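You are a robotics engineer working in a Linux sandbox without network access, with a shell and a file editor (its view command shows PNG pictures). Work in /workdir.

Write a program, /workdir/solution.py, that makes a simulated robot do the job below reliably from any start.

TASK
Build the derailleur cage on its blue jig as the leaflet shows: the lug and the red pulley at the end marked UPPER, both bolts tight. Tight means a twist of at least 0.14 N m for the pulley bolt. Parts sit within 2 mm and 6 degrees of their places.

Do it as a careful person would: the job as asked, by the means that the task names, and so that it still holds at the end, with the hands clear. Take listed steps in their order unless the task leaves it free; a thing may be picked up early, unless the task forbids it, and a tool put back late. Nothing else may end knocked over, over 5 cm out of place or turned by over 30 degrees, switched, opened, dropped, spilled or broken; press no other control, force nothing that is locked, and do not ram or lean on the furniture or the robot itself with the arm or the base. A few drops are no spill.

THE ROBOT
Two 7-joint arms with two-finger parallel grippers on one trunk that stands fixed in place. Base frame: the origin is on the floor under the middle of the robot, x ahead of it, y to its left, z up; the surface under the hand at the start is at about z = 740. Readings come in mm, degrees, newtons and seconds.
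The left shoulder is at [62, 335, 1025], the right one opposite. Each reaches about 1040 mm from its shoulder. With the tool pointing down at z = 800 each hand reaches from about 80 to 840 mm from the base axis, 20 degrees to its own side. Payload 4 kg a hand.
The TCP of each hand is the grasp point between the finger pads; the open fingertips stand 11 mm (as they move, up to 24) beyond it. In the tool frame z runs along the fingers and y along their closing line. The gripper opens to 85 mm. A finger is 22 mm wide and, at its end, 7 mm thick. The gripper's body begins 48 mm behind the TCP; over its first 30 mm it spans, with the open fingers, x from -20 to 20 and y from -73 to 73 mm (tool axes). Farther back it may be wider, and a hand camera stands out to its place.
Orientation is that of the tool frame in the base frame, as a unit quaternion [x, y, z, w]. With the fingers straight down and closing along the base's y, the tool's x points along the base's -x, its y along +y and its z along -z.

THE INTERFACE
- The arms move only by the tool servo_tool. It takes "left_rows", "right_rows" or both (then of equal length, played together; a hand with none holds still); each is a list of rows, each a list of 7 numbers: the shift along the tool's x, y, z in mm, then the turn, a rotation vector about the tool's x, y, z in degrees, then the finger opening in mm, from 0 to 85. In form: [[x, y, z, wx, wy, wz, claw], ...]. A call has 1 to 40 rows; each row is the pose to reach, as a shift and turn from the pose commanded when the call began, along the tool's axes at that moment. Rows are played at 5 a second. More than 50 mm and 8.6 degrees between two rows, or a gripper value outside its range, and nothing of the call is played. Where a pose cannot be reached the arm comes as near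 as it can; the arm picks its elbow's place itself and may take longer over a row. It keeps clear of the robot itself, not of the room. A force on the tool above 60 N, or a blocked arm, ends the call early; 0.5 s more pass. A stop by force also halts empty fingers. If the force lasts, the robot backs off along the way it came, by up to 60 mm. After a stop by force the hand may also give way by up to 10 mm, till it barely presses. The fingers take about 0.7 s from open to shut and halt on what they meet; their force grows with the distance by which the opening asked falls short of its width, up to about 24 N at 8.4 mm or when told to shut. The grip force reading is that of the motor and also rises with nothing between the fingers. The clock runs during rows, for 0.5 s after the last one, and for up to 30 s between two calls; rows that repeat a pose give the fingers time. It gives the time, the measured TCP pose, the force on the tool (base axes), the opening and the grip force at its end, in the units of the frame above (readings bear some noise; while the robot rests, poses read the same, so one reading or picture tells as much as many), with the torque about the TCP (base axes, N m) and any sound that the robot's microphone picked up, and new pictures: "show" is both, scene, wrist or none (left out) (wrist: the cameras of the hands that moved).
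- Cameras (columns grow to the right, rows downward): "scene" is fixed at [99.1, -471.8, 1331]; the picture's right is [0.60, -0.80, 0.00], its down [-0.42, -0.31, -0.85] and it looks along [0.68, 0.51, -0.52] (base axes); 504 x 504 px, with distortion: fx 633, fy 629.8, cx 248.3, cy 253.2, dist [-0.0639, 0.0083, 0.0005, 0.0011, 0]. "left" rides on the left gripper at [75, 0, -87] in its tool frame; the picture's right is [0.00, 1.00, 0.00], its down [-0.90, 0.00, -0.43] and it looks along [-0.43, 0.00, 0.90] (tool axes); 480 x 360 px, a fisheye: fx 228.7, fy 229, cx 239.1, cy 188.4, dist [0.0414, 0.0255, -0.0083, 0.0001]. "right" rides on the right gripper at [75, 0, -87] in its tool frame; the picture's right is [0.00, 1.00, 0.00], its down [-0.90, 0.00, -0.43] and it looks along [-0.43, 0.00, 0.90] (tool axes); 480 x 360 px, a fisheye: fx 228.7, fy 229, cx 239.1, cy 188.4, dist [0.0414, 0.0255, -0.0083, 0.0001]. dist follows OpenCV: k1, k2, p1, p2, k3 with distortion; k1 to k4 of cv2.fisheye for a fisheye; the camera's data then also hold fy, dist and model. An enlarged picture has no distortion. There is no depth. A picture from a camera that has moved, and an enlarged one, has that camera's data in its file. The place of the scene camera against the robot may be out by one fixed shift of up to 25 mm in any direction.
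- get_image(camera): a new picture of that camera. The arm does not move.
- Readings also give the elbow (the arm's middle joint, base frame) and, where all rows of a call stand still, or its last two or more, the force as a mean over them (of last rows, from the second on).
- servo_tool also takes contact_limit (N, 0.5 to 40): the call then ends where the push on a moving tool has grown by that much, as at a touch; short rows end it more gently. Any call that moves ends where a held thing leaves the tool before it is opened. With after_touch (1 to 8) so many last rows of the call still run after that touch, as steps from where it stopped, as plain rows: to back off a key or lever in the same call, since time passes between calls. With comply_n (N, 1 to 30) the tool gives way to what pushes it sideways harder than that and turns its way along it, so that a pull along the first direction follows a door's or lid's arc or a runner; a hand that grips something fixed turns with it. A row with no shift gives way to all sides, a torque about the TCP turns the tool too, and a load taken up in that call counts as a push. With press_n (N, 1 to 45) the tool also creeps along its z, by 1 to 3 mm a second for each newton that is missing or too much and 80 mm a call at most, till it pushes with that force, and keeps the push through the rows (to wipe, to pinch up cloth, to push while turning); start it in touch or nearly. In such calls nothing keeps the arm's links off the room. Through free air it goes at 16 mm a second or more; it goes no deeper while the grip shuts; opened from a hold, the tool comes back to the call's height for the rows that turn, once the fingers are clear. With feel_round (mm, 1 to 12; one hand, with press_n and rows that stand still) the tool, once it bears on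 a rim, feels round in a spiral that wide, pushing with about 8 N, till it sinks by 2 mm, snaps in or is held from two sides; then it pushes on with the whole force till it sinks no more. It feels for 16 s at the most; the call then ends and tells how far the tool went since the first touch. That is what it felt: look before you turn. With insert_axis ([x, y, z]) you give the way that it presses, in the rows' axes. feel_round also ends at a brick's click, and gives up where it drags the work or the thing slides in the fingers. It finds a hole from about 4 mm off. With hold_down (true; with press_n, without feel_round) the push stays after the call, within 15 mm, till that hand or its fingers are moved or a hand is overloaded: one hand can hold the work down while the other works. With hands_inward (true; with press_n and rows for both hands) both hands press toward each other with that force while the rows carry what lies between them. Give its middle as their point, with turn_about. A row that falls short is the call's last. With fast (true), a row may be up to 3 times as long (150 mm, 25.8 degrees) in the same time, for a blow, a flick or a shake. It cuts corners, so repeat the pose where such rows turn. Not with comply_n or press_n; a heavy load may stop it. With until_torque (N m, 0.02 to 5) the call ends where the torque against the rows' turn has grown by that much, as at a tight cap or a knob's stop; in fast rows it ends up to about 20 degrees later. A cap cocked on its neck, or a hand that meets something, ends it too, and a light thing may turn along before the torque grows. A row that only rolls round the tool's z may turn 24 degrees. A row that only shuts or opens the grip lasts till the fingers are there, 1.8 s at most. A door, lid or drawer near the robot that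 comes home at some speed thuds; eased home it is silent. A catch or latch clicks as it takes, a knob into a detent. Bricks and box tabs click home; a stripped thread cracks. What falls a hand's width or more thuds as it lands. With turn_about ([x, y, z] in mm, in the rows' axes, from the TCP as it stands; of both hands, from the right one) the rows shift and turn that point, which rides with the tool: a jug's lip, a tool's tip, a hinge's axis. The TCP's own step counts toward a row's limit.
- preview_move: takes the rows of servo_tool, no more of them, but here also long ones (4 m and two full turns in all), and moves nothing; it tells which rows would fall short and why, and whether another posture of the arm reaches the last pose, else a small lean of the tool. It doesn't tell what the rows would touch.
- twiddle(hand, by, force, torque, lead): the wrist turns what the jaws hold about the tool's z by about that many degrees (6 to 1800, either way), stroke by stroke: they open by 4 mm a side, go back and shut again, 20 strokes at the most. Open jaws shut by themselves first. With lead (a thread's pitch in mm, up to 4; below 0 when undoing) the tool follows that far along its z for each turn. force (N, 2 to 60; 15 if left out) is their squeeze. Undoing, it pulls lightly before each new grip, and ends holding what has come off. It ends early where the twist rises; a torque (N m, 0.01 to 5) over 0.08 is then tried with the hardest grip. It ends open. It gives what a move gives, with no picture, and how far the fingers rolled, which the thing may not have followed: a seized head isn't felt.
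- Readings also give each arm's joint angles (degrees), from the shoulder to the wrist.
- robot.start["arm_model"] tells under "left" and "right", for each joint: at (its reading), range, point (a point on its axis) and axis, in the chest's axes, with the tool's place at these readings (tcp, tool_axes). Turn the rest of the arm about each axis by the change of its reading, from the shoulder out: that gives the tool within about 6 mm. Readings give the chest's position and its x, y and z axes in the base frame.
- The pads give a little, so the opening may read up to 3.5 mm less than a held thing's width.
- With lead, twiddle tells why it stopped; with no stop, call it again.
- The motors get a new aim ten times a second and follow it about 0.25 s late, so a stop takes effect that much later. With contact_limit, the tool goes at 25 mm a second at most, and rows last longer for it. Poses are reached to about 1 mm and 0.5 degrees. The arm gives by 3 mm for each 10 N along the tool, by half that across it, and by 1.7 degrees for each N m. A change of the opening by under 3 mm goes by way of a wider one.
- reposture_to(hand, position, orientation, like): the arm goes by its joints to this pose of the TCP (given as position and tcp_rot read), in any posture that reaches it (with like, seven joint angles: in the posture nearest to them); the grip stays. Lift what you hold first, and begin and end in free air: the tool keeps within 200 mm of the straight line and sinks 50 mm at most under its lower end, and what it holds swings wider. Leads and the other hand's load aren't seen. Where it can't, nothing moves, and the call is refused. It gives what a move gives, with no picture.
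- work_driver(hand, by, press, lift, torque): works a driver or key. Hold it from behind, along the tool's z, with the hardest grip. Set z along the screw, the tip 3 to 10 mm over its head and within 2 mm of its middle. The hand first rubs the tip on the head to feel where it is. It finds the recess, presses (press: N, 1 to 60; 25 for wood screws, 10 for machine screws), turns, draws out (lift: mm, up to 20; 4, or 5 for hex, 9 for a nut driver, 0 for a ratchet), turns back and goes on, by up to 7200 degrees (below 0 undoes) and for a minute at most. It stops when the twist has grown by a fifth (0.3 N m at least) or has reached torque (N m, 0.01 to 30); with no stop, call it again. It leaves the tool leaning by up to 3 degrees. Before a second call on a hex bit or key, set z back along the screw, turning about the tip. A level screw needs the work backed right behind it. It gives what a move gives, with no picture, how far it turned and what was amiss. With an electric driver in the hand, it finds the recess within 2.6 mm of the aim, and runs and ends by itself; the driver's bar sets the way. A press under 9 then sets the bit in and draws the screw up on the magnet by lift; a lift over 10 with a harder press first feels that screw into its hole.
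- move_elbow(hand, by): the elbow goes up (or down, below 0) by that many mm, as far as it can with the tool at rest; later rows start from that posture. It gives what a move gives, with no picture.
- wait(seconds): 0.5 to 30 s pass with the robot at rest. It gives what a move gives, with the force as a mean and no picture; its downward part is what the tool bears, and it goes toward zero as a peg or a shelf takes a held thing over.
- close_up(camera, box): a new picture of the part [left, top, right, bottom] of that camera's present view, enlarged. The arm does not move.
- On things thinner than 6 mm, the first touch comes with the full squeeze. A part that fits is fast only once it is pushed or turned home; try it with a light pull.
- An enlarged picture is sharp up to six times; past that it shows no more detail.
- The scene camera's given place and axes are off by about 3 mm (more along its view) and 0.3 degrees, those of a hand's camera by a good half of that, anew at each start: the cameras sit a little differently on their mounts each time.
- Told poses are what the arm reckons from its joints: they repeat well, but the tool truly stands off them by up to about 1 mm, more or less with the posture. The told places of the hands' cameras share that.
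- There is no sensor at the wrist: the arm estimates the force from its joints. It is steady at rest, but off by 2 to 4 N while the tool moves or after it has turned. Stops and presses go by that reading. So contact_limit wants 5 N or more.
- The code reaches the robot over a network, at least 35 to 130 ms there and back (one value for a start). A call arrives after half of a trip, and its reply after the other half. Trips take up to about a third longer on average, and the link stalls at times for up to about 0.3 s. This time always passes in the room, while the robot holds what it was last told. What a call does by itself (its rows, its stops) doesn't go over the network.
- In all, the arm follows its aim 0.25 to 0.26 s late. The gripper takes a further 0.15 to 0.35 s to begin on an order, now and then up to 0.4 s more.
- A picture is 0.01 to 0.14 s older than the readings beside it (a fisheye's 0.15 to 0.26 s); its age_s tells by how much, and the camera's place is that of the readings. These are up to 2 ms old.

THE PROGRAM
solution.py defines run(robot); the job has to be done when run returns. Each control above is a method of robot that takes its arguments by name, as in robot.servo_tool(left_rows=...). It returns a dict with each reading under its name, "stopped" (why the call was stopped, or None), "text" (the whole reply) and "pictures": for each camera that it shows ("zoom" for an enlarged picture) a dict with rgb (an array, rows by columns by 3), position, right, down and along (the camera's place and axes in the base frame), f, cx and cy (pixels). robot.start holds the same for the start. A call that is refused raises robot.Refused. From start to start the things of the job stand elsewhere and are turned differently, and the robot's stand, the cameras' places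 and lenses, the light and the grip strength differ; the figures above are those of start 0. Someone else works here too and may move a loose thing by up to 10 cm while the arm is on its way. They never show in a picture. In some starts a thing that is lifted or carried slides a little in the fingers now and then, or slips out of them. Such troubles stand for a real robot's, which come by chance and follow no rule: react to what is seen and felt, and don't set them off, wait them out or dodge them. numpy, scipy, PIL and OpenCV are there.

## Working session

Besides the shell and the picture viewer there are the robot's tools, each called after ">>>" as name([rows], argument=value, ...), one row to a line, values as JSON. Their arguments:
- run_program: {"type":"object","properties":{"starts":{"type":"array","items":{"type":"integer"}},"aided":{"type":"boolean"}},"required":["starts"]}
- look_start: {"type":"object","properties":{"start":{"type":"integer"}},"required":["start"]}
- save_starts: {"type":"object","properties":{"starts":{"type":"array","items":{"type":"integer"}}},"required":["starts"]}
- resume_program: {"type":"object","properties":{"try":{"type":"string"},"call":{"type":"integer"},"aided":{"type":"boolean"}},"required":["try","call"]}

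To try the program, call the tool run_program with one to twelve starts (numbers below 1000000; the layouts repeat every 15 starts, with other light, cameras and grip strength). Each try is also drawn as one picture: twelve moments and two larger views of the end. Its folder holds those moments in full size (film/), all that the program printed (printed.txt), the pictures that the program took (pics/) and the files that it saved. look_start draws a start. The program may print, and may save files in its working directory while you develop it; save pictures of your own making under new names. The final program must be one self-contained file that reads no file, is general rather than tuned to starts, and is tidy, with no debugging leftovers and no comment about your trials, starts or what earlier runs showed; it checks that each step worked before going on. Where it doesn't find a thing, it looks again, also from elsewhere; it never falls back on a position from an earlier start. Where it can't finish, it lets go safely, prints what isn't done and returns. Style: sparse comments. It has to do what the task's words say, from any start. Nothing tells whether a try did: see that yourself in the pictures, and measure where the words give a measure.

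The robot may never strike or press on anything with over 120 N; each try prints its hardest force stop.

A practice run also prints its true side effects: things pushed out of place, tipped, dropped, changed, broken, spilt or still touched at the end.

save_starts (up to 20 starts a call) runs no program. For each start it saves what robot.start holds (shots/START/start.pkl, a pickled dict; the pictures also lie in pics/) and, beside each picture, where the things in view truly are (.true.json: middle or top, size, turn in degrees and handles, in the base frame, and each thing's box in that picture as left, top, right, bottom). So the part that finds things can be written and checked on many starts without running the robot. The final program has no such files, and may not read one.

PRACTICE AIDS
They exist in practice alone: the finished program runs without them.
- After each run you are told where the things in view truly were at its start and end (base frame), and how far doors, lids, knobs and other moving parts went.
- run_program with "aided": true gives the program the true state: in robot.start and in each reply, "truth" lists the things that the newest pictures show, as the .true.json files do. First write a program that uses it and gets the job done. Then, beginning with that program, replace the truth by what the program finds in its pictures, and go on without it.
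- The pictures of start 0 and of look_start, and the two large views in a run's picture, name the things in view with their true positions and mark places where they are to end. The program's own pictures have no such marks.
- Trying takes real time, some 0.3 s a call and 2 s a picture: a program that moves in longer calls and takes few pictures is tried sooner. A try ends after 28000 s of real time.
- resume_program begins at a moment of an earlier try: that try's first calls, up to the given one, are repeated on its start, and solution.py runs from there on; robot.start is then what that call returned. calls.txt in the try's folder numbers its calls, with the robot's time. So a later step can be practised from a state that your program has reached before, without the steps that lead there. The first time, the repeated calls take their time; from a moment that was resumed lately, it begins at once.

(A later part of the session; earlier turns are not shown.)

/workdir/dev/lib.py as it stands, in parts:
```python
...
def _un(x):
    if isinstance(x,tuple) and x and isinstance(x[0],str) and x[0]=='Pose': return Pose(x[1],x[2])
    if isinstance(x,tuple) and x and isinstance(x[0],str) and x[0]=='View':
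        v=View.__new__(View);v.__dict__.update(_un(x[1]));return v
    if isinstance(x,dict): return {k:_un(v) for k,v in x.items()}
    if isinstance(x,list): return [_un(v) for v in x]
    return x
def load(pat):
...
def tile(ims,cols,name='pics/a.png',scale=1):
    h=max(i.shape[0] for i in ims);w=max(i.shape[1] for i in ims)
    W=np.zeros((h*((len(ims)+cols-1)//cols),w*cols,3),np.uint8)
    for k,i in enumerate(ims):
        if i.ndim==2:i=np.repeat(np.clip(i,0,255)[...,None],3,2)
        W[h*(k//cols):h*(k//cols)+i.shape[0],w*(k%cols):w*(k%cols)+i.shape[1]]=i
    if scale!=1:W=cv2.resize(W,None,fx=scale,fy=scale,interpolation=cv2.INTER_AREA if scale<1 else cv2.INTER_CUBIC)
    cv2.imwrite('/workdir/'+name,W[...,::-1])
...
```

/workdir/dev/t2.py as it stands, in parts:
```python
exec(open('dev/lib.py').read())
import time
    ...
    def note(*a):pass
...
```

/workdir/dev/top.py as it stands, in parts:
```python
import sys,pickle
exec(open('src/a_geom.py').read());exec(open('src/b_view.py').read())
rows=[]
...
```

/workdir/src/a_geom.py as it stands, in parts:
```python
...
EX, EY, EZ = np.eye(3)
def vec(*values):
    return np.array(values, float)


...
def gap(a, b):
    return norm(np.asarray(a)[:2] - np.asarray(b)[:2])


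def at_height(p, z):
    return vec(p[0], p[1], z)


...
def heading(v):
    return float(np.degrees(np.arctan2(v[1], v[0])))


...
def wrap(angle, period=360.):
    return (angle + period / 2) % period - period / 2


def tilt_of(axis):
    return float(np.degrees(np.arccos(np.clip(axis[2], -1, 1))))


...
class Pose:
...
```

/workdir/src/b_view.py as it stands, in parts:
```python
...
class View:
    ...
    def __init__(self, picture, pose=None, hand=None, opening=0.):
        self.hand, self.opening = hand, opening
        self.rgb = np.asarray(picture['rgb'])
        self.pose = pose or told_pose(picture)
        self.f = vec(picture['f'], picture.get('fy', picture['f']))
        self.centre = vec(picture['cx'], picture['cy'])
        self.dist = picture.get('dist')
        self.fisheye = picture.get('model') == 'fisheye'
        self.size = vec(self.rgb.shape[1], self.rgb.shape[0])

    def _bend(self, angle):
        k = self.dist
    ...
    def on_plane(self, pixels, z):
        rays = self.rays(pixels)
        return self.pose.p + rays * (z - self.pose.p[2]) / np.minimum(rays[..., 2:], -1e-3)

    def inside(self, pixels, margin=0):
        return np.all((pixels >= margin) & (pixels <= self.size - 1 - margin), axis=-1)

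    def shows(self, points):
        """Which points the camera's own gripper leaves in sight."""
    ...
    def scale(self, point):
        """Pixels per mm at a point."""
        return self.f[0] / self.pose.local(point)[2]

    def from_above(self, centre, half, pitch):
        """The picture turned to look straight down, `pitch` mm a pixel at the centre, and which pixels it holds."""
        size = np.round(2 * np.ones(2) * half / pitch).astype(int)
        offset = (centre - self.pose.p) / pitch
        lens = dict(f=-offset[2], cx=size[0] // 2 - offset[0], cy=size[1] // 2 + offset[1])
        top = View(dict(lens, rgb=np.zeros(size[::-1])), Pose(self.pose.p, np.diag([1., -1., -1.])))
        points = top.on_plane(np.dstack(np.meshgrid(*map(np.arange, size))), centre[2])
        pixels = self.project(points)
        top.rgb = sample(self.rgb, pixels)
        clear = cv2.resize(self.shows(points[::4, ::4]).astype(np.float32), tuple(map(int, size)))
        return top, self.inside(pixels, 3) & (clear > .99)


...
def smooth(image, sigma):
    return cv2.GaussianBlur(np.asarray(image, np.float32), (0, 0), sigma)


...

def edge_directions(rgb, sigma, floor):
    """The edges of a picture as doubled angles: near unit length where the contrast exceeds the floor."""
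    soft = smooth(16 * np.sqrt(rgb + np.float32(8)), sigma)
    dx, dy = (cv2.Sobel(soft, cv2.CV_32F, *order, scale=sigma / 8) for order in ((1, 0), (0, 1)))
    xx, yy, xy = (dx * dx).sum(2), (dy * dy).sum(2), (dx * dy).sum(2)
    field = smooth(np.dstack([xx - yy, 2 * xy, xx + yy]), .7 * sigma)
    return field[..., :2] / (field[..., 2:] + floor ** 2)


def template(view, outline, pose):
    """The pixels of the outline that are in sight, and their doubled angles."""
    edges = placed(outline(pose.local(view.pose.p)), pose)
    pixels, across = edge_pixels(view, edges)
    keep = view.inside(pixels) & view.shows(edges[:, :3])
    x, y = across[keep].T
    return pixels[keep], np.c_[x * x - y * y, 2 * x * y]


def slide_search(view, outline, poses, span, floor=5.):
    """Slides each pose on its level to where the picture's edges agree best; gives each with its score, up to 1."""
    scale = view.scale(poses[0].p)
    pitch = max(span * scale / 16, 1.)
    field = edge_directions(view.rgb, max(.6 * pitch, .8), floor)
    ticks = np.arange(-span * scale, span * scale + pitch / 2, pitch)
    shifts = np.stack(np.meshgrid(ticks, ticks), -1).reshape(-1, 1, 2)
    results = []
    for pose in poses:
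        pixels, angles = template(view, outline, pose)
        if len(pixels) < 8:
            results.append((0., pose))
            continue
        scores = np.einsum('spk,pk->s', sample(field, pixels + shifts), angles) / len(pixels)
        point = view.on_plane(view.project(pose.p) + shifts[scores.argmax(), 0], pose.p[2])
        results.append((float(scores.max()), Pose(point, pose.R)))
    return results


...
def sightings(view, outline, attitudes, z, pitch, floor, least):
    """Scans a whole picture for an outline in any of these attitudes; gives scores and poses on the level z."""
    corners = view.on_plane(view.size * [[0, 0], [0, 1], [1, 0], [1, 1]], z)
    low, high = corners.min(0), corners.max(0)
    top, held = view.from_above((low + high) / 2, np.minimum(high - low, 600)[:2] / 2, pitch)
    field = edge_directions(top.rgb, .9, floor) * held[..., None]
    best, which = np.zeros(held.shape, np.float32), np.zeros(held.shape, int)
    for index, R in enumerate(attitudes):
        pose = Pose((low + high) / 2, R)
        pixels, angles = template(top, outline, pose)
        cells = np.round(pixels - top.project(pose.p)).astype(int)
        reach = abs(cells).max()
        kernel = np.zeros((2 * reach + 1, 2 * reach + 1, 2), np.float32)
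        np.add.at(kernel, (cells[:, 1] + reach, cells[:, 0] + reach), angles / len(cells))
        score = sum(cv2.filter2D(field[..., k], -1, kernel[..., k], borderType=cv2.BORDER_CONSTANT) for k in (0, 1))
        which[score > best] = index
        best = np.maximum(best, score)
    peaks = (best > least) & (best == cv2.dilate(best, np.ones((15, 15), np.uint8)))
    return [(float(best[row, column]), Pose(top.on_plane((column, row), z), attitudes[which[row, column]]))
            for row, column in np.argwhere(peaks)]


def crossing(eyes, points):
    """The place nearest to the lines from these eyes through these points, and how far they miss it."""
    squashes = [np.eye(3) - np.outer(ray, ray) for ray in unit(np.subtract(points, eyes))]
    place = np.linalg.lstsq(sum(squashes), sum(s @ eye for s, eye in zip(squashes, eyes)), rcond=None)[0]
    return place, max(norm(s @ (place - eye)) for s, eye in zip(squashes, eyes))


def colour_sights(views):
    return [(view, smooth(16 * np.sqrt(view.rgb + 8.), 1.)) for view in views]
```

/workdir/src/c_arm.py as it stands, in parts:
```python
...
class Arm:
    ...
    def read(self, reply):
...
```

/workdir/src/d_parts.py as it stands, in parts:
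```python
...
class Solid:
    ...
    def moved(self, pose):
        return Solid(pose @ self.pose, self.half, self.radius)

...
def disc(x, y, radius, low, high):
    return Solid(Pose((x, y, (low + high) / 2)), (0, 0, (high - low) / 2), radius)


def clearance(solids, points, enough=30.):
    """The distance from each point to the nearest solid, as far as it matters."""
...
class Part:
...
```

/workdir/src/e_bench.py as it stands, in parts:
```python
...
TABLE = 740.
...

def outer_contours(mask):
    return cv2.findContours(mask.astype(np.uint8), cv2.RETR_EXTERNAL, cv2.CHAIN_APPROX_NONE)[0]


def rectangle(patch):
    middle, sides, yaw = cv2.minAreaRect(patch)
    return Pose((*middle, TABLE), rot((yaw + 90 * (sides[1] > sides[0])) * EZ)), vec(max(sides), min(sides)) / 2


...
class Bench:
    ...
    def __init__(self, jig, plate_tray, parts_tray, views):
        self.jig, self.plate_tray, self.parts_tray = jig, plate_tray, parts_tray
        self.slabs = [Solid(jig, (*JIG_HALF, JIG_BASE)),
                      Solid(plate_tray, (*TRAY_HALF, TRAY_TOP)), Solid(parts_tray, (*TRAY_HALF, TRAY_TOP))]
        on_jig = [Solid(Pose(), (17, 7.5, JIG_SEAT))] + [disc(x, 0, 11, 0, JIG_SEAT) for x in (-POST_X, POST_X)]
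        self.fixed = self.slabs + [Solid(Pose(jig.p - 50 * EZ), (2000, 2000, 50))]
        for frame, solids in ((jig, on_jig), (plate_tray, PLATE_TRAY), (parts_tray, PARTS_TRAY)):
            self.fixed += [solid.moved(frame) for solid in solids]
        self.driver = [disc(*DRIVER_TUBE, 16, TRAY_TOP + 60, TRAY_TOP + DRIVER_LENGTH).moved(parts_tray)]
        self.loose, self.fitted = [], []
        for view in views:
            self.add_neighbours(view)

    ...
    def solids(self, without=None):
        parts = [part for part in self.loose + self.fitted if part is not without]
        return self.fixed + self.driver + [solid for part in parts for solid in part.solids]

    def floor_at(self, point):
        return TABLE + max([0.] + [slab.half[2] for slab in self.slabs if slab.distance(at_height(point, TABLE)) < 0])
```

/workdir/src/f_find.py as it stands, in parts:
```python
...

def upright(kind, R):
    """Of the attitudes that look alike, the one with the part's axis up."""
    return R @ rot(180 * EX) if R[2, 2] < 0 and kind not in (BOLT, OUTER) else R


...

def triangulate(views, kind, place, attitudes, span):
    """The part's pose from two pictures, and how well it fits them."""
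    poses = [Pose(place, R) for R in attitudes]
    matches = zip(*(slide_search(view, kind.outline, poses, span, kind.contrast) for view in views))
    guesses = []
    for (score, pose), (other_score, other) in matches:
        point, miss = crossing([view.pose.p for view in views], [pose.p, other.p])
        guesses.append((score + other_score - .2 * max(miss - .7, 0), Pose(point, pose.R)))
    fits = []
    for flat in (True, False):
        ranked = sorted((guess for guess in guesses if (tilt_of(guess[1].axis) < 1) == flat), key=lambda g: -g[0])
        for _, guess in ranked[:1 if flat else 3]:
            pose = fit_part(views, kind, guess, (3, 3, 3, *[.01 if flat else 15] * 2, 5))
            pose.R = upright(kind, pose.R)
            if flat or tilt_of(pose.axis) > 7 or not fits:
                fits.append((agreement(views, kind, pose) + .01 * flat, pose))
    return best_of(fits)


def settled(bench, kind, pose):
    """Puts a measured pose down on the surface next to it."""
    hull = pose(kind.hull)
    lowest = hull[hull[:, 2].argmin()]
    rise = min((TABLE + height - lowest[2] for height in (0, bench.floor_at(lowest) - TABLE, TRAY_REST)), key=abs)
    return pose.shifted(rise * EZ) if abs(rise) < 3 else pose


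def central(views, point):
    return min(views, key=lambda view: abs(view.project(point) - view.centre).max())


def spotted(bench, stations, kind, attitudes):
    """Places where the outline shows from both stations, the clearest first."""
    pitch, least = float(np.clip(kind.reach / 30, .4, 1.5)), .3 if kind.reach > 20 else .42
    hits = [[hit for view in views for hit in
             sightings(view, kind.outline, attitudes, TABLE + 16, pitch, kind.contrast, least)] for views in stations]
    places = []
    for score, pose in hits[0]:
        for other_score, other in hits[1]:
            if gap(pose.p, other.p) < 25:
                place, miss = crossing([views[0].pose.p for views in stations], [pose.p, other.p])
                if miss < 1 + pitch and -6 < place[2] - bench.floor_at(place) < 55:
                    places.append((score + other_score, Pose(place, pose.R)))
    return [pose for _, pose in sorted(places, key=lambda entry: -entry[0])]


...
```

```bash
cd /workdir; kill -INT 3355; sleep 2; cat /tmp/bash_jobs.1000/0ddf030f75a9/stdout; timeout 400 python3 -m cProfile -s tottime dev/t2.py '024_start1' v 2>&1 | head -60
```

```text
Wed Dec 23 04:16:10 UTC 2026
runs/024_start0 2 [(array([191.,  12.]), 199, -96), (array([193.,  13.]), 198, -96), (array([189., -22.]), 207, -95), (array([193.,  20.]), 185, -96)]
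    4 pla 1.9/0.0 y0.3 | pla 1.6/0.5 y0.2 | pul 1.4/0.5 | pul 1.3/0.5 71
runs/024_start1 2 [(array([211.,   1.]), 219, -90), (array([208.,  -1.]), 219, -90), (array([210.,  -1.]), 219, -90), (array([207.,  -1.]), 219, -90)]
    4 pla 2.2/0.0 y0.3 | pla 1.4/1.5 t38(33) y-0.1 | pul 0.4/0.5 | pul 0.2/0.5 69
runs/024_start11 2 [(array([171.,  17.]), 201, -81), (array([168.,  29.]), 206, -81), (array([169.,  21.]), 203, -81), (array([169.,  24.]), 202, -81)]
    4 pla 1.4/0.0 y0.5 | pla 1.0/0.5 y-0.1 | pul 2.1/0.5 | pul 1.7/0.5 65
runs/024_start13 2 []
    4 pla 1.5/0.0 y0.5 | pla 1.0/2.0 t44(39) y-0.3 | pul 1.4/0.5 | pul 1.0/0.5 70
runs/024_start2 2 [(array([207.,  -2.]), 220, -90), (array([211.,   1.]), 221, -90), (array([208.,  -2.]), 218, -90)]
    4 pla 1.4/0.0 y0.3 | pla 1.2/0.3 t32(33) y0.0 | pul 2.0/0.5 | pul 1.9/0.5 70
runs/024_start4 2 [(array([194., -15.]), 220, -94), (array([196.,  -6.]), 217, -94), (array([194., -14.]), 221, -94), (array([193., -17.]), 220, -94)]
    4 pla 1.4/0.0 y0.9 | pla 1.7/0.5 y-0.0 | pul 1.6/0.5 | pul 1.2/0.5 75
runs/024_start5 2 [(array([210., -39.]), 219, -91), (array([211., -19.]), 203, -91), (array([210., -42.]), 220, -91), (array([210., -44.]), 214, -91)]
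    5 pla 1.5/0.0 y0.5 | pla 2.1/0.5 y0.2 | pul 2.5/0.5 | pul 2.2/0.5 | shi 247.6/45.8 t70(0) 66
runs/024_start6 2 [(array([192., 144.]), 202, -91), (array([192., 130.]), 218, -91), (array([193., 126.]), 220, -90), (array([192., 127.]), 221, -91)]
    4 pla 2.7/0.0 y0.3 | pla 2.5/0.5 y0.3 | pul 1.0/0.5 | pul 0.7/0.5 71
runs/024_start8 2 [(array([161., 105.]), 217, -92), (array([167., 111.]), 221, -92), (array([161., 105.]), 217, -92), (array([163., 119.]), 207, -92)]
runs/024_start1 2 [(array([211.,   1.]), 219, -90), (array([208.,  -1.]), 219, -90), (array([210.,  -1.]), 219, -90), (array([207.,  -1.]), 219, -90)]
[0]    seen outer plate [549.58 211.1  761.5 ] 0.0 90.32 0.86 13.5
[0]    seen inner plate [619.86 220.08 757.52] 37.98 -90.08 0.97 9.52
[0]    seen inner plate [606.72 207.67 799.72] 47.09 -91.94 0.39 30.0
[0]    seen inner plate [550.01 215.44 757.12] 0.0 90.35 0.37 2.88
[0]    seen inner plate [618.97 194.74 748.05] 43.29 88.73 0.38 0.05
[0]    seen inner plate [649.54 134.31 741.5 ] 0.0 16.39 0.24 1.5
[0]    seen inner plate [551.21 131.46 749.56] 0.0 163.88 0.25 7.02
[0]    seen inner plate [700.87 234.81 750.67] 38.61 100.93 0.37 2.79
[0]    seen inner plate [670.35 230.6  800.83] 36.54 98.73 0.26 30.0
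[0]    seen inner plate [529.37 247.02 739.77] 40.98 -62.77 0.25 -7.77
[0]    seen inner plate [586.49 206.36 758.05] 0.0 135.93 0.29 10.05
[0]    seen inner plate [703.62 271.26 747.32] 35.56 96.39 0.33 3.59
[0]    seen inner plate [650.48 208.48 757.96] 0.0 48.38 0.31 9.96
[0]    seen purple pulley [ 608.03 -193.39  762.5 ] 0.0 13.75 0.62 2.5
[0]    seen red pulley [ 608.11 -114.82  762.5 ] 0.0 16.24 0.63 2.5
[0]    seen red pulley [ 612.25 -191.29  762.5 ] 0.0 10.48 0.29 -2.5
[0]    seen dust shield [ 525.   -174.    760.85] 0.0 0.0 0.01 0.85
[0]    seen dust shield [525.31 -97.53 760.85] 0.0 0.0 0.01 0.85
[0]    seen dust shield [ 525.11 -135.71  760.85] 0.0 0.0 0.01 0.85
[0]    seen dust shield [ 607.45 -193.27  760.85] 0.0 0.0 0.01 -0.85
[0]    seen dust shield [582.07 -74.16 743.87] 0.0 0.0 0.01 -0.67
[0]    seen dust shield [680.78 -74.17 740.85] 0.0 0.0 0.01 -0.46
[0]    seen dust shield [636.68 -74.24 740.85] 0.0 0.0 0.01 -0.62
[0]    seen dust shield [552.7  -74.25 740.85] 0.0 0.0 0.01 -0.83
[0]    seen dust shield [ 588.03 -290.49  750.66] 0.0 0.0 0.01 6.18
[0]    seen dust shield [ 566.2  -289.52  751.69] 0.0 0.0 0.01 7.15
[0]    seen dust shield [ 550.56 -289.22  752.03] 0.0 0.0 0.01 7.45
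[0]    seen dust shield [ 623.41 -290.87  750.12] 0.0 0.0 0.01 5.8
[0]    seen dust shield [ 634.49 -289.12  752.27] 0.0 0.0 0.01 7.55
[0]    seen dust shield [ 515.19 -288.84  752.82] 0.0 0.0 0.01 7.83
[0]    seen dust shield [ 645.03 -290.06  750.9 ] 0.0 0.0 0.01 6.61
[0]    seen dust shield [804.27  -2.92 782.99] 0.0 0.0 0.01 -0.99
[0]    seen dust shield [ 607.77 -114.81  760.85] 0.0 0.0 0.01 -0.85
[0]    seen bush [ 559.35 -114.67  762.5 ] 0.0 0.0 0.01 2.5
[0]    seen bush [ 559.16 -195.01  762.5 ] 0.0 0.0 0.01 2.5
[0]    seen bush [ 608.13 -114.54  762.5 ] 0.0 0.0 0.01 -2.5
[0]    seen bush [ 607.56 -193.15  762.5 ] 0.0 0.0 0.01 -2.5
[0]    seen bush [ 601.15 -171.23  795.35] 0.0 0.0 0.01 30.0
[0]    seen bush [ 602.76 -188.14  787.92] 0.0 0.0 0.01 22.92
[0]    seen bush [ 525.86 -209.9   762.5 ] 0.0 0.0 0.01 2.5
[0]    seen bush [ 589.35 -180.22  788.94] 0.0 0.0 0.01 25.34
[0]    seen bush [ 606.43 -175.98  762.5 ] 0.0 0.0 0.01 -1.1
[0]    seen bush [564.72  -8.26 748.5 ] 0.0 0.0 0.01 2.5
[0]    seen bush [ 593.05 -202.34  757.17] 0.0 0.0 0.01 4.23
[0]    seen bush [ 592.95 -185.46  758.02] 0.0 0.0 0.01 3.38
[0]    seen bush [ 614.54 -180.53  787.09] 0.0 0.0 0.01 22.74
[0]    seen bush [ 606.41 -207.58  762.5 ] 0.0 0.0 0.01 -1.1
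[0]    seen bush [ 621.33 -185.77  756.26] 0.0 0.0 0.01 5.14
[0]    seen bolt [ 559.22 -195.57  760.  ] 0.0 0.0 0.01 0.0
[0]    seen bolt [ 559.29 -114.48  760.  ] 0.0 0.0 0.01 0.0
[0]    seen bolt [ 525.07 -174.24  760.  ] 0.0 0.0 0.01 0.0
[0]    seen bolt [ 525.07 -135.68  760.  ] 0.0 0.0 0.01 0.0
[0]    seen bolt [525.18 -97.25 760.  ] 0.0 0.0 0.01 0.0
[0]    seen bolt [505.17 -82.64 748.23] 0.0 0.0 0.01 0.23
[0]    seen bolt [ 607.51 -193.11  760.  ] 0.0 0.0 0.01 0.0
[0]    seen bolt [ 607.93 -114.76  760.  ] 0.0 0.0 0.01 0.0
[0]    seen bolt [689.31 -82.55 746.77] 0.0 0.0 0.01 -1.23
[0]    seen bolt [ 602.4  -187.14  791.27] 0.0 0.0 0.01 26.27
[0]    seen bolt [614.51 -36.7  744.16] 0.0 0.0 0.01 -1.84
```

```bash
cd /workdir; sed -i 's/abs(view.project(point) - view.centre).max())/abs(view.project(point) - view.size \/ 2).max())/' src/f_find.py; sed -i "s/    return \[pose for _, pose in sorted(places/    note(kind.name, len(attitudes), [len(h) for h in hits], np.array(sorted([s \/ 2 for s, _ in places])[::-1][:14]))  #D\n&/" src/f_find.py; timeout 400 python3 -m cProfile -s cumtime dev/t2.py '024_start1' v 2>&1 | grep -v 'seen inner' | cut -c1-150 | head -100
```

```text
runs/024_start1 2 [(array([211.,   1.]), 219, -90), (array([208.,  -1.]), 219, -90), (array([210.,  -1.]), 219, -90), (array([207.,  -1.]), 219, -90)]
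[0] outer plate 90 [7, 5] [0.53 0.48]
[0]    seen outer plate [549.58 211.1  761.5 ] 0.0 90.32 0.86 13.5
[0] inner plate 45 [19, 28] [0.87 0.62 0.45 0.38 0.34 0.34 0.34 0.33 0.33 0.33 0.31 0.3  0.3 ]
[0] purple pulley 6 [1, 1] [0.61]
[0]    seen purple pulley [ 608.03 -193.39  762.5 ] 0.0 13.75 0.62 2.5
[0] red pulley 6 [2, 3] [0.67 0.31]
[0]    seen red pulley [ 608.11 -114.82  762.5 ] 0.0 16.24 0.63 2.5
[0]    seen red pulley [ 612.25 -191.29  762.5 ] 0.0 10.48 0.29 -2.5
[0] dust shield 1 [8, 12] [0.96 0.96 0.93 0.89 0.73 0.7  0.69 0.6  0.59 0.59 0.58 0.57 0.47 0.44]
[0]    seen dust shield [ 524.72 -174.53  760.85] 0.0 -0.0 0.95 0.85
[0]    seen dust shield [525.34 -97.49 760.85] 0.0 -0.0 0.95 0.85
[0]    seen dust shield [ 525.03 -136.04  760.85] 0.0 0.0 0.95 0.85
[0]    seen dust shield [ 607.94 -194.16  759.  ] 22.26 -59.96 0.56 -1.0
[0] dust shield 36 [155, 195] [0.95 0.94 0.91 0.75 0.75 0.75 0.75 0.75 0.74 0.74 0.74 0.73 0.73 0.73]
[0]    seen dust shield [582.59 -74.52 741.52] 72.89 -84.88 0.39 -1.02
[0]    seen dust shield [682.75 -74.92 739.75] 71.95 -84.69 0.38 -1.2
[0]    seen dust shield [638.26 -74.79 740.18] 72.24 -87.3 0.39 -1.17
[0]    seen dust shield [552.18 -74.55 741.78] 72.04 -89.46 0.38 -1.12
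[0]    seen dust shield [ 590.83 -298.98  739.36] 68.37 -91.3 0.44 -2.31
[0]    seen dust shield [ 566.51 -289.63  753.64] 47.12 -83.06 0.4 7.04
[0]    seen dust shield [ 547.77 -296.49  741.4 ] 62.32 -86.73 0.48 0.18
[0]    seen dust shield [ 626.52 -300.05  737.28] 68.93 -94.19 0.44 -3.39
[0]    seen dust shield [ 635.28 -290.18  753.48] 45.45 -90.35 0.47 6.48
[0]    seen dust shield [ 511.93 -295.45  743.85] 60.06 -92.06 0.43 1.22
[0]    seen dust shield [ 650.5  -296.99  740.59] 62.41 -87.16 0.5 -0.32
[0]    seen dust shield [804.28  -2.72 784.54] 67.96 49.31 0.53 -0.47
[0]    seen dust shield [ 607.93 -114.09  765.25] 26.96 -61.61 0.53 -1.75
[0] bush 1 [27, 30] [0.92 0.91 0.87 0.87 0.85 0.82 0.82 0.81 0.8  0.79 0.78 0.78 0.75 0.75]
[0]    seen bush [ 559.46 -114.64  762.5 ] 0.0 -0.0 0.94 2.5
[0]    seen bush [ 559.17 -195.38  762.5 ] 0.0 -0.02 0.86 2.5
[0]    seen bush [ 607.39 -114.59  764.81] 25.57 117.16 0.74 -0.19
[0]    seen bush [ 607.5  -193.64  761.11] 37.95 86.57 0.74 -1.11
[0]    seen bush [ 601.51 -171.9   790.85] 0.0 -0.02 0.59 27.25
[0]    seen bush [ 603.19 -187.57  791.03] 43.98 -89.44 0.56 26.03
[0]    seen bush [ 524.75 -213.03  755.4 ] 0.0 -0.01 0.62 -2.61
[0]    seen bush [ 588.99 -178.71  788.93] 0.0 -0.04 0.39 25.33
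[0]    seen bush [ 609.08 -176.25  761.09] 42.22 -58.16 0.47 0.31
[0]    seen bush [564.71  -7.94 748.5 ] 0.0 -0.0 0.56 2.5
[0]    seen bush [ 591.92 -201.57  760.97] 41.01 -90.79 0.52 0.43
[0]    seen bush [ 591.82 -184.83  761.32] 39.64 -83.78 0.51 0.08
[0]    seen bush [ 614.4  -178.63  788.62] 0.0 0.0 0.39 24.66
[0]    seen bush [ 608.66 -208.78  758.98] 42.31 -33.91 0.46 2.42
[0]    seen bush [ 622.47 -184.1   758.74] 48.01 4.89 0.5 2.66
[0] bolt 1 [58, 61] [0.83 0.82 0.82 0.8  0.78 0.76 0.76 0.75 0.75 0.75 0.75 0.73 0.72 0.71]
[0]    seen bolt [ 557.99 -196.74  759.64] 26.06 58.07 0.84 -0.36
[0]    seen bolt [ 558.84 -114.22  760.  ] 0.0 -0.01 0.88 0.0
[0]    seen bolt [ 524.88 -173.48  759.98] 19.29 91.13 0.75 -0.02
[0]    seen bolt [ 525.65 -135.09  760.11] 14.99 28.63 0.74 -0.11
[0]    seen bolt [525.43 -97.5  763.62] 13.38 29.05 0.73 1.92
[0]    seen bolt [505.28 -82.41 744.14] 0.0 0.01 0.61 -3.86
[0]    seen bolt [ 607.4  -192.91  763.07] 26.08 59.75 0.68 -1.93
[0]    seen bolt [ 607.72 -114.77  759.71] 24.92 -178.18 0.7 -0.29
[0]    seen bolt [691.28 -81.91 743.26] 27.25 -148.29 0.59 -4.74
[0]    seen bolt [ 602.05 -186.66  790.92] 32.62 116.68 0.67 25.92
[0]    seen bolt [615.9  -35.78 743.96] 21.54 -153.43 0.67 -2.04
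[0]    seen bolt [ 607.33 -177.46  759.14] 32.92 116.98 0.73 2.26
[0]    seen bolt [ 602.31 -172.59  792.37] 21.14 119.49 0.71 28.77
[0]    seen bolt [ 602.92 -104.89  790.06] 0.0 0.02 0.55 25.16
[0]    seen bolt [ 602.87 -116.32  789.33] 28.96 153.27 0.52 24.33
    11 pla 2.2/0.0 y0.3 | pla 1.4/1.5 t38(33) y-0.1 | pul 0.4/0.5 | pul 0.2/0.5 | shi 1.4/-0.1 | shi 1.0/-0.1 | shi 0.8/-0.1 | bus 0.6/0.5 | bus 0.9/0
         7068931 function calls (7052885 primitive calls) in 49.163 seconds

   Ordered by: cumulative time

   ncalls  tottime  percall  cumtime  percall filename:lineno(function)
    402/1    0.006    0.000   49.164   49.164 {built-in method builtins.exec}
        1    0.000    0.000   49.164   49.164 t2.py:1(<module>)
        2    0.011    0.005   47.556   23.778 f_find.py:69(inventory)
       63    0.012    0.000   24.761    0.393 f_find.py:22(triangulate)
        8    0.046    0.006   22.464    2.808 f_find.py:53(spotted)
       80    0.551    0.007   21.999    0.275 b_view.py:212(sightings)
      604    0.984    0.002   19.062    0.032 b_view.py:189(slide_search)
     8159    0.218    0.000   15.239    0.002 {built-in method builtins.sum}
     2988    0.019    0.000   15.011    0.005 b_view.py:226(<genexpr>)
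     1992   14.993    0.008   14.993    0.008 {filter2D}
      684    3.571    0.005   13.681    0.020 b_view.py:171(edge_directions)
      239    0.075    0.000   10.559    0.044 f_find.py:18(agreement)
   241981    9.909    0.000    9.909    0.000 {method 'reduce' of 'numpy.ufunc' objects}
      189    0.021    0.000    8.610    0.046 f_find.py:25(<genexpr>)
    33062    0.040    0.000    7.655    0.000 {method 'sum' of 'numpy.ndarray' objects}
    33062    0.022    0.000    7.616    0.000 _methods.py:49(_sum)
     5216    0.174    0.000    5.461    0.001 b_view.py:180(template)
      240    0.032    0.000    5.339    0.022 f_find.py:12(fit_part)
       94    0.025    0.000    4.456    0.047 b_view.py:69(from_above)
      243    0.300    0.001    3.524    0.015 b_view.py:138(fit_pose)
     7258    1.010    0.000    3.036    0.000 b_view.py:52(shows)
     8144    0.179    0.000    2.849    0.000 d_parts.py:23(cylinder)
     1868    0.017    0.000    2.216    0.001 b_view.py:93(smooth)
     1868    2.024    0.001    2.024    0.001 {GaussianBlur}
     2086    0.073    0.000    1.908    0.001 d_parts.py:55(bolt_outline)
      243    0.917    0.004    1.871    0.008 b_view.py:241(colour_sights)
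     5055    0.391    0.000    1.841    0.000 b_view.py:45(on_plane)
       57    0.004    0.000    1.754    0.031 __init__.py:1(<module>)
     5055    0.683    0.000    1.449    0.000 b_view.py:32(rays)
   122121    0.635    0.000    1.357    0.000 _linalg.py:2623(norm)
    39336    0.849    0.000    1.357    0.000 b_view.py:20(project)
    57111    0.382    0.000    1.347    0.000 a_geom.py:14(unit)
    15484    0.382    0.000    0.927    0.000 b_view.py:104(arc)
     8206    0.039    0.000    0.920    0.000 b_view.py:87(sample)
```

```bash
cd /workdir; python3 - <<'E'
s=open('src/b_view.py').read()
i=s.index('def edge_directions');j=s.index('def template')
s=s[:i]+s[j:]
s=s.replace('''    def from_above(self''','''    def soft(self, sigma):
        if sigma not in self._cache:
            self._cache[sigma] = smooth(16 * np.sqrt(self.rgb + np.float32(8)), sigma)
        return self._cache[sigma]

    def edges(self, sigma, floor):
        """Edge directions as doubled angles: near unit length on edges whose contrast exceeds the floor."""
        if (sigma, floor) not in self._cache:
            dx, dy = (cv2.Sobel(self.soft(sigma), -1, *order, scale=sigma / 8) for order in ((1, 0), (0, 1)))
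            xx, yy, xy = (cv2.transform(a * b, np.ones((1, 3))) for a, b in ((dx, dx), (dy, dy), (dx, dy)))
            ridge = cv2.dilate(xx + yy, np.ones((2 * round(1.8 * sigma) + 1,) * 2, np.uint8))
            self._cache[sigma, floor] = np.dstack([xx - yy, 2 * xy]) / (ridge + np.float32(floor ** 2))[..., None]
        return self._cache[sigma, floor]

    def from_above(self''')
s=s.replace("self.size = vec(self.rgb.shape[1], self.rgb.shape[0])\n","self.size = vec(self.rgb.shape[1], self.rgb.shape[0])\n        self._cache = {}\n")
s=s.replace('''    pitch = max(span * scale / 16, 1.)
    field = edge_directions(view.rgb, max(.6 * pitch, .8), floor)
    ticks = np.arange(-span * scale, span * scale + pitch / 2, pitch)
''','''    sigma = float(max(round(.22 * scale), 1))
    field = view.edges(sigma, floor)
    ticks = np.linspace(-1, 1, 2 * int(span * scale / sigma + 2) + 1) * span * scale
''')
s=s.replace("edge_directions(top.rgb, .9, floor)","top.edges(1.2, floor)")
s=s.replace("(view, smooth(16 * np.sqrt(view.rgb + 8.), 1.))","(view, view.soft(1.))")
s=s.replace('''    corners = view.on_plane(view.size * [[0, 0], [0, 1], [1, 0], [1, 1]], z)
''','''    corners = view.on_plane(view.size * [[0, .5], [1, .5], [.5, 0], [.5, 1]], z)
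''')
s=s.replace('''def crossing(''','''def bright_spots(view, z):
    """Where the picture is brighter or more golden than its surroundings."""
    shrink = 1 / (1.5 * view.scale(view.on_plane(view.size / 2, z)))
    small = cv2.resize(view.rgb, None, fx=shrink, fy=shrink, interpolation=cv2.INTER_AREA)

    def features(rgb):
        green, blue = np.log(rgb[..., 1] + 20), np.log(rgb[..., 2] + 20)
        return np.dstack([green, blue, green - blue])
    small = cv2.medianBlur(cv2.copyMakeBorder(small, *[13] * 4, cv2.BORDER_REFLECT), 27)[13:-13, 13:-13]
    around = cv2.dilate(features(small.astype(np.float32)), np.ones((5, 5), np.uint8))
    return (features(smooth(view.rgb, .8)) - cv2.resize(around, view.rgb.shape[1::-1])).max(2)


def crossing(''')
open('src/b_view.py','w').write(s)
s=open('dev/lib.py').read()
s=s.replace("v.__dict__.update(_un(x[1]));return v","v.__dict__.update(_un(x[1]));v._cache={};return v")
open('dev/lib.py','w').write(s)
E
python3 - <<'E'
exec(open('dev/lib.py').read())
ims=[]
for r in (4,8,11,6):
    S=load(f'024_start{r}');st=[d for d in S if d['tag']=='survey'][1]['stations']
    for k,i in ((0,1),(1,2),(0,5),(1,8)):
        v=st[k][i];m=bright_spots(v,750)
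        ims+=[v.rgb,np.dstack([(m>.2)*255,np.clip(m*500,0,255),(m>.3)*255]).astype(np.uint8)]
tile(ims,8,scale=.5)
E
```

```text
(no output)
```

View /workdir/pics/a.png

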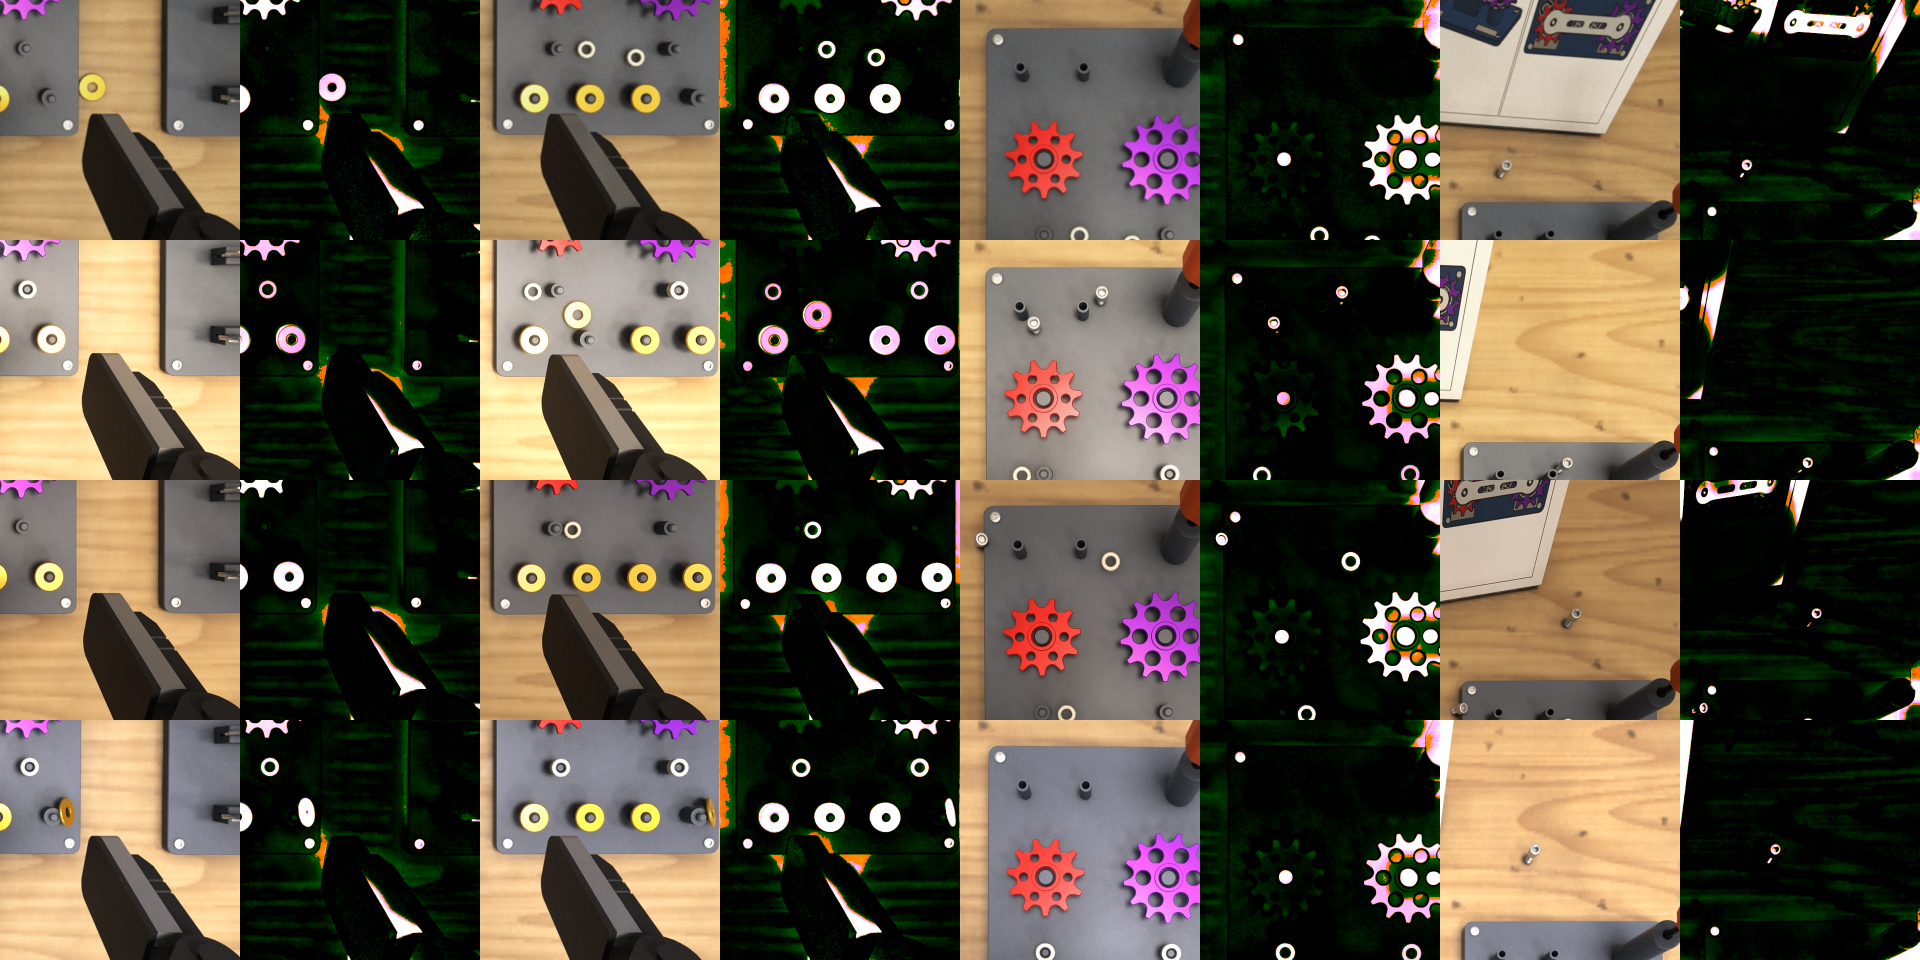

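```bash
cd /workdir; python3 - <<'E'
s=open('src/b_view.py').read()
s=s.replace('''    """Where the picture is brighter or more golden than its surroundings."""
    shrink = 1 / (1.5 * view.scale(view.on_plane(view.size / 2, z)))
''','''    """Outlines, on the level z, of the spots that are brighter or more golden than their surroundings."""
    shrink = 1 / (1.5 * view.scale(view.on_plane(view.size / 2, z)))
''').replace('''    return (features(smooth(view.rgb, .8)) - cv2.resize(around, view.rgb.shape[1::-1])).max(2)
''','''    excess = (features(smooth(view.rgb, .8)) - cv2.resize(around, view.rgb.shape[1::-1])).max(2)
    spots = []
    for least in (.17, .3):
        mask = cv2.morphologyEx((excess > least).astype(np.uint8), cv2.MORPH_CLOSE, np.ones((4, 4), np.uint8))
        for contour in outer_contours(mask):
            if cv2.contourArea(contour) > 30 and view.inside(contour, 2).all():
                spots.append(view.on_plane(contour[:, 0], z))
    return [spot[:, :2].astype(np.float32) for spot in spots if view.shows(spot.mean(0))]


def outer_contours(mask):
    return cv2.findContours(mask.astype(np.uint8), cv2.RETR_EXTERNAL, cv2.CHAIN_APPROX_NONE)[0]
''').replace("np.ones((4, 4), np.uint8)","np.ones((5, 5), np.uint8)")
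open('src/b_view.py','w').write(s)
s=open('src/e_bench.py').read()
s=s.replace('''def outer_contours(mask):
    return cv2.findContours(mask.astype(np.uint8), cv2.RETR_EXTERNAL, cv2.CHAIN_APPROX_NONE)[0]


''','')
open('src/e_bench.py','w').write(s)
s=open('src/f_find.py').read()
i=s.index('def spotted')
s=s[:i]+'''def large_hints(view, kind):
    attitudes = kind.resting + kind.leaning[:len(kind.leaning) // 2]
    hits = sightings(view, kind.outline, attitudes, SEARCH_LEVEL, kind.reach / 45, kind.contrast, .22)
    return sorted(hits, key=lambda hit: -hit[0])[:4]


def small_hints(spots, kind):
    """Spots of about the part's size, and the ends of larger ones, where it may touch something else."""
    hints = []
    for spot in spots:
        pose, (long, short) = rectangle(spot)
        spare = long - kind.width / 2
        if -.15 * kind.width - 1 < spare < 12 and short > .12 * kind.width:
            for shift in (0, -spare, spare) if spare > 2.5 else (0,):
                place = at_height(pose(shift * EX), SEARCH_LEVEL)
                hints.append((short / long - abs(spare) / 3, Pose(place - kind.solids[0].half[2] * EZ)))
    return hints


def paired(bench, eyes, hints):
    """Where hints from two stations meet, the likeliest first."""
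    places = []
    for score, pose in hints[0]:
        for other_score, other in hints[1]:
            if gap(pose.p, other.p) < 25:
                place, miss = crossing(eyes, [pose.p, other.p])
                if miss < 2.5 and -8 < place[2] - bench.floor_at(place) < 55:
                    places.append((score + other_score - .1 * miss, Pose(place, pose.R)))
    return [pose for _, pose in sorted(places, key=lambda entry: -entry[0])]


def inventory(bench, stations, wanted):
    """The loose parts in the pictures from two stations: of each a wide picture, then enlarged ones."""
    spots = [[spot for view in views[1:] for spot in bright_spots(view, SEARCH_LEVEL)] for views in stations]
    parts = []
    for kind, count in wanted.items():
        large = kind.reach > 20
        hints = [large_hints(views[0], kind) if large else small_hints(seen, kind) for views, seen in zip(stations, spots)]
        others = [solid for part in parts + bench.fitted for solid in part.solids] + bench.screws
        found, tried = [], []
        for guess in paired(bench, [views[0].pose.p for views in stations], hints):
            if sum(score > SURE for score, _ in found) >= count or len(tried) > count + 10:
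                break
            if (any(gap(guess.p, place) < 3 for place in tried) or clearance(bench.fixed, guess.p) < -6
                    or clearance(others, guess.p + np.outer((-3, 0, 3), EZ)).min() < 0):
                continue
            tried.append(guess.p)
            views = [views[0] if large else central(views[1:], guess.p) for views in stations]
            score, pose = triangulate(views, kind, guess, 3 + kind.reach / 20)
            pose = settled(bench, kind, pose)
            note('   seen', kind.name, pose.p, tilt_of(pose.axis), pose.yaw, score)  #D
            resting = clearance(bench.fixed + others, pose(kind.hull)).min() < 4 or kind.reach > 20
            if score > LIKELY and resting and clearance(bench.fixed + others, pose.p) > 0:
                found.append((score, pose))
        chosen = []
        for _, pose in sorted(found, key=lambda entry: -entry[0]):
            if all(gap(pose.p, part.pose.p) > .8 * kind.reach for part in chosen):
                chosen.append(Part(kind, pose))
        parts += chosen[:count]
    return parts


'''
s=s.replace('''def triangulate(views, kind, place, attitudes, span):
    """The part's pose from two pictures, and how well it fits them."""
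    poses = [Pose(place, R) for R in attitudes]
''','''def triangulate(views, kind, guess, span):
    """How well the part fits two pictures, and its pose."""
    poses = [Pose(guess.p, R) for R in kind.resting + kind.leaning
             if not kind.is_plate or abs(wrap(heading(R[:, 0]) - guess.yaw, 180)) < 7]
''').replace("def upright(","SEARCH_LEVEL, LIKELY, SURE = TABLE + 16, .4, .55\n\n\ndef upright(")
open('src/f_find.py','w').write(s)
s=open('src/e_bench.py').read()
s=s.replace('''        self.loose, self.fitted''','''        self.screws = [disc(*(slab.half[:2] - 7.5) * (x, y), 4, 0, slab.half[2] + 2).moved(slab.pose)
                       for slab in self.slabs for x in (-1, 1) for y in (-1, 1)]
        self.loose, self.fitted''')
open('src/e_bench.py','w').write(s)
E
timeout 500 python3 -u dev/t2.py '024_start1' v 2>&1 | cut -c1-250 | head -100;  timeout 500 python3 -u dev/t2.py '024_start11' v 2>&1 | cut -c1-250 | head -100
```

```text
runs/024_start1 2 [(array([211.,   1.]), 219, -90), (array([208.,  -1.]), 219, -90), (array([210.,  -1.]), 219, -90), (array([207.,  -1.]), 219, -90)]
[0]    seen outer plate [549.5  210.76 761.5 ] 0.0 90.42 0.52
[0]    seen inner plate [619.87 220.1  757.48] 37.94 -90.07 0.8
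[0]    seen purple pulley [ 608.05 -193.42  762.5 ] 0.0 13.72 0.48
[0]    seen red pulley [ 608.07 -114.82  762.5 ] 0.0 16.27 0.53
[0]    seen dust shield [ 524.71 -174.53  760.85] 0.0 0.0 0.6
[0]    seen dust shield [ 525.01 -136.04  760.85] 0.0 0.0 0.63
[0]    seen dust shield [525.3  -97.48 760.85] 0.0 -0.0 0.67
[0]    seen dust shield [ 526.43 -225.64  755.27] 42.16 -97.61 0.6
[0]    seen bush [ 559.08 -195.39  762.5 ] 0.0 -0.02 0.67
[0]    seen bush [ 559.46 -114.64  762.5 ] 0.0 -0.0 0.75
[0]    seen bolt [ 764.24 -131.16  752.  ] 0.0 -0.01 0.43
[0]    seen bolt [745.26 -88.82 752.  ] 0.0 0.01 0.37
[0]    seen bolt [587.98  45.27 771.62] 26.51 -88.23 0.27
[0]    seen bolt [589.52  20.65 774.91] 31.5 -118.58 0.24
[0]    seen bolt [804.68  18.67 776.72] 46.26 -34.25 0.2
[0]    seen bolt [ 786.91 -177.01  744.26] 84.69 -111.22 0.19
[0]    seen bolt [ 789.74 -177.57  744.19] 86.1 -112.25 0.19
[0]    seen bolt [ 789.77 -177.48  744.02] 90.29 44.06 0.3
[0]    seen bolt [ 797.23 -178.15  733.66] 56.74 1.49 0.19
[0]    seen bolt [ 787.44 -176.88  744.38] 81.96 -100.7 0.2
[0]    seen bolt [ 525.31 -172.84  764.61] 19.45 58.3 0.36
[0]    seen bolt [ 522.52 -176.68  740.81] 0.0 -0.01 0.36
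[0]    seen bolt [ 524.98 -136.82  759.97] 19.87 60.09 0.35
    11 pla 1.9/0.0 y0.4 | pla 1.4/1.5 t38(33) y-0.1 | pul 0.4/0.5 | pul 0.2/0.5 | shi 0.9/-0.1 | shi 1.0/-0.1 | shi 1.4/-0.1 | shi 0.9/0.3 t42(39) | bus 0.6/0.5 | bus 1.0/0.5 | bol 0.3/0.5 11
runs/024_start11 2 [(array([171.,  17.]), 201, -81), (array([168.,  29.]), 206, -81), (array([169.,  21.]), 203, -81), (array([169.,  24.]), 202, -81)]
[0]    seen outer plate [598.87 209.85 761.5 ] 0.0 90.15 0.52
[0]    seen outer plate [680.8  216.76 749.5 ] 0.0 84.01 0.3
[0]    seen inner plate [679.89 216.13 761.5 ] 0.0 82.83 0.81
[0]    seen purple pulley [ 659.74 -194.2   762.5 ] 0.0 13.99 0.48
[0]    seen red pulley [ 659.54 -115.57  762.5 ] 0.0 16.51 0.53
[0]    seen red pulley [ 655.63 -191.96  762.5 ] 0.0 21.22 0.19
[0]    seen dust shield [ 576.4  -214.29  760.85] 0.0 0.0 0.6
[0]    seen dust shield [ 576.51 -175.9   760.85] 0.0 -0.0 0.59
[0]    seen dust shield [576.67 -98.94 759.73] 20.46 -32.77 0.66
[0]    seen dust shield [ 576.52 -137.46  760.85] 0.0 0.0 0.62
[0]    seen dust shield [ 829.13 -133.71  749.57] 67.59 -2.87 0.18
[0]    seen dust shield [614.29 -23.64 749.59] 68.07 -174.9 0.24
[0]    seen dust shield [615.82  -8.44 743.64] 69.02 -40.31 0.28
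[0]    seen dust shield [612.19 -30.74 745.31] 27.31 -178.6 0.22
[0]    seen bush [ 710.11 -160.25  750.5 ] 0.0 0.01 0.51
[0]    seen bush [ 609.68 -131.06  750.5 ] 0.0 0.0 0.66
[0]    seen bush [837.83 -22.2  793.39] 41.31 -36.01 0.26
[0]    seen bush [ 833.18 -138.32  746.08] 88.09 71.67 0.19
[0]    seen bush [ 798.81 -165.21  749.72] 87.85 -141.45 0.3
[0]    seen bush [724.52 -72.84 753.27] 86.25 -16.55 0.29
[0]    seen bush [ 712.78 -303.7   751.8 ] 89.72 -26.33 0.28
[0]    seen bush [ 578.26 -217.08  754.04] 89.18 47.69 0.29
[0]    seen bush [ 580.93 -202.37  774.51] 84.29 59.11 0.33
[0]    seen bush [ 575.4  -172.58  770.63] 87.09 67.61 0.32
[0]    seen bush [ 575.67 -171.92  761.78] 89.8 -94.46 0.26
[0]    seen bush [ 580.49 -211.44  762.68] 39.69 177.89 0.28
[0]    seen bush [ 576.3  -209.73  759.96] 41.56 -91.64 0.25
[0]    seen bolt [ 798.69 -165.21  752.  ] 0.0 0.01 0.42
[0]    seen bolt [724.77 -74.78 751.7 ] 25.27 -120.4 0.48
[0]    seen bolt [ 711.44 -306.29  746.77] 21.02 120.18 0.29
[0]    seen bolt [640.21  40.57 776.67] 25.33 -149.66 0.24
[0]    seen bolt [638.94  20.29 771.66] 25.92 -120.95 0.22
[0]    seen bolt [837.   -20.86 794.8 ] 62.23 -2.18 0.2
[0]    seen bolt [ 830.56 -137.11  748.3 ] 56.43 -122.9 0.22
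[0]    seen bolt [ 832.16 -138.1   747.61] 85.83 -98.42 0.26
[0]    seen bolt [ 830.2  -138.02  744.42] 81.01 -91.76 0.2
[0]    seen bolt [ 829.95 -137.94  744.46] 80.02 -89.23 0.2
[0]    seen bolt [ 829.82 -137.86  744.49] 79.13 -87.03 0.19
[0]    seen bolt [ 576.33 -214.7   759.99] 19.11 92.05 0.4
[0]    seen bolt [ 578.25 -201.87  774.43] 64.75 97.4 0.23
    11 pla 1.5/0.0 y0.1 | pla 0.9/0.5 y-0.2 | pul 2.1/0.5 | pul 1.6/0.5 | shi 1.5/-0.1 | shi 2.3/-0.1 | shi 2.0/-0.1 | bus 1.3/0.5 | bus 1.7/0.5 | bol 0.7/0.6 t25(25) | bol 0.7/0.5 15
```

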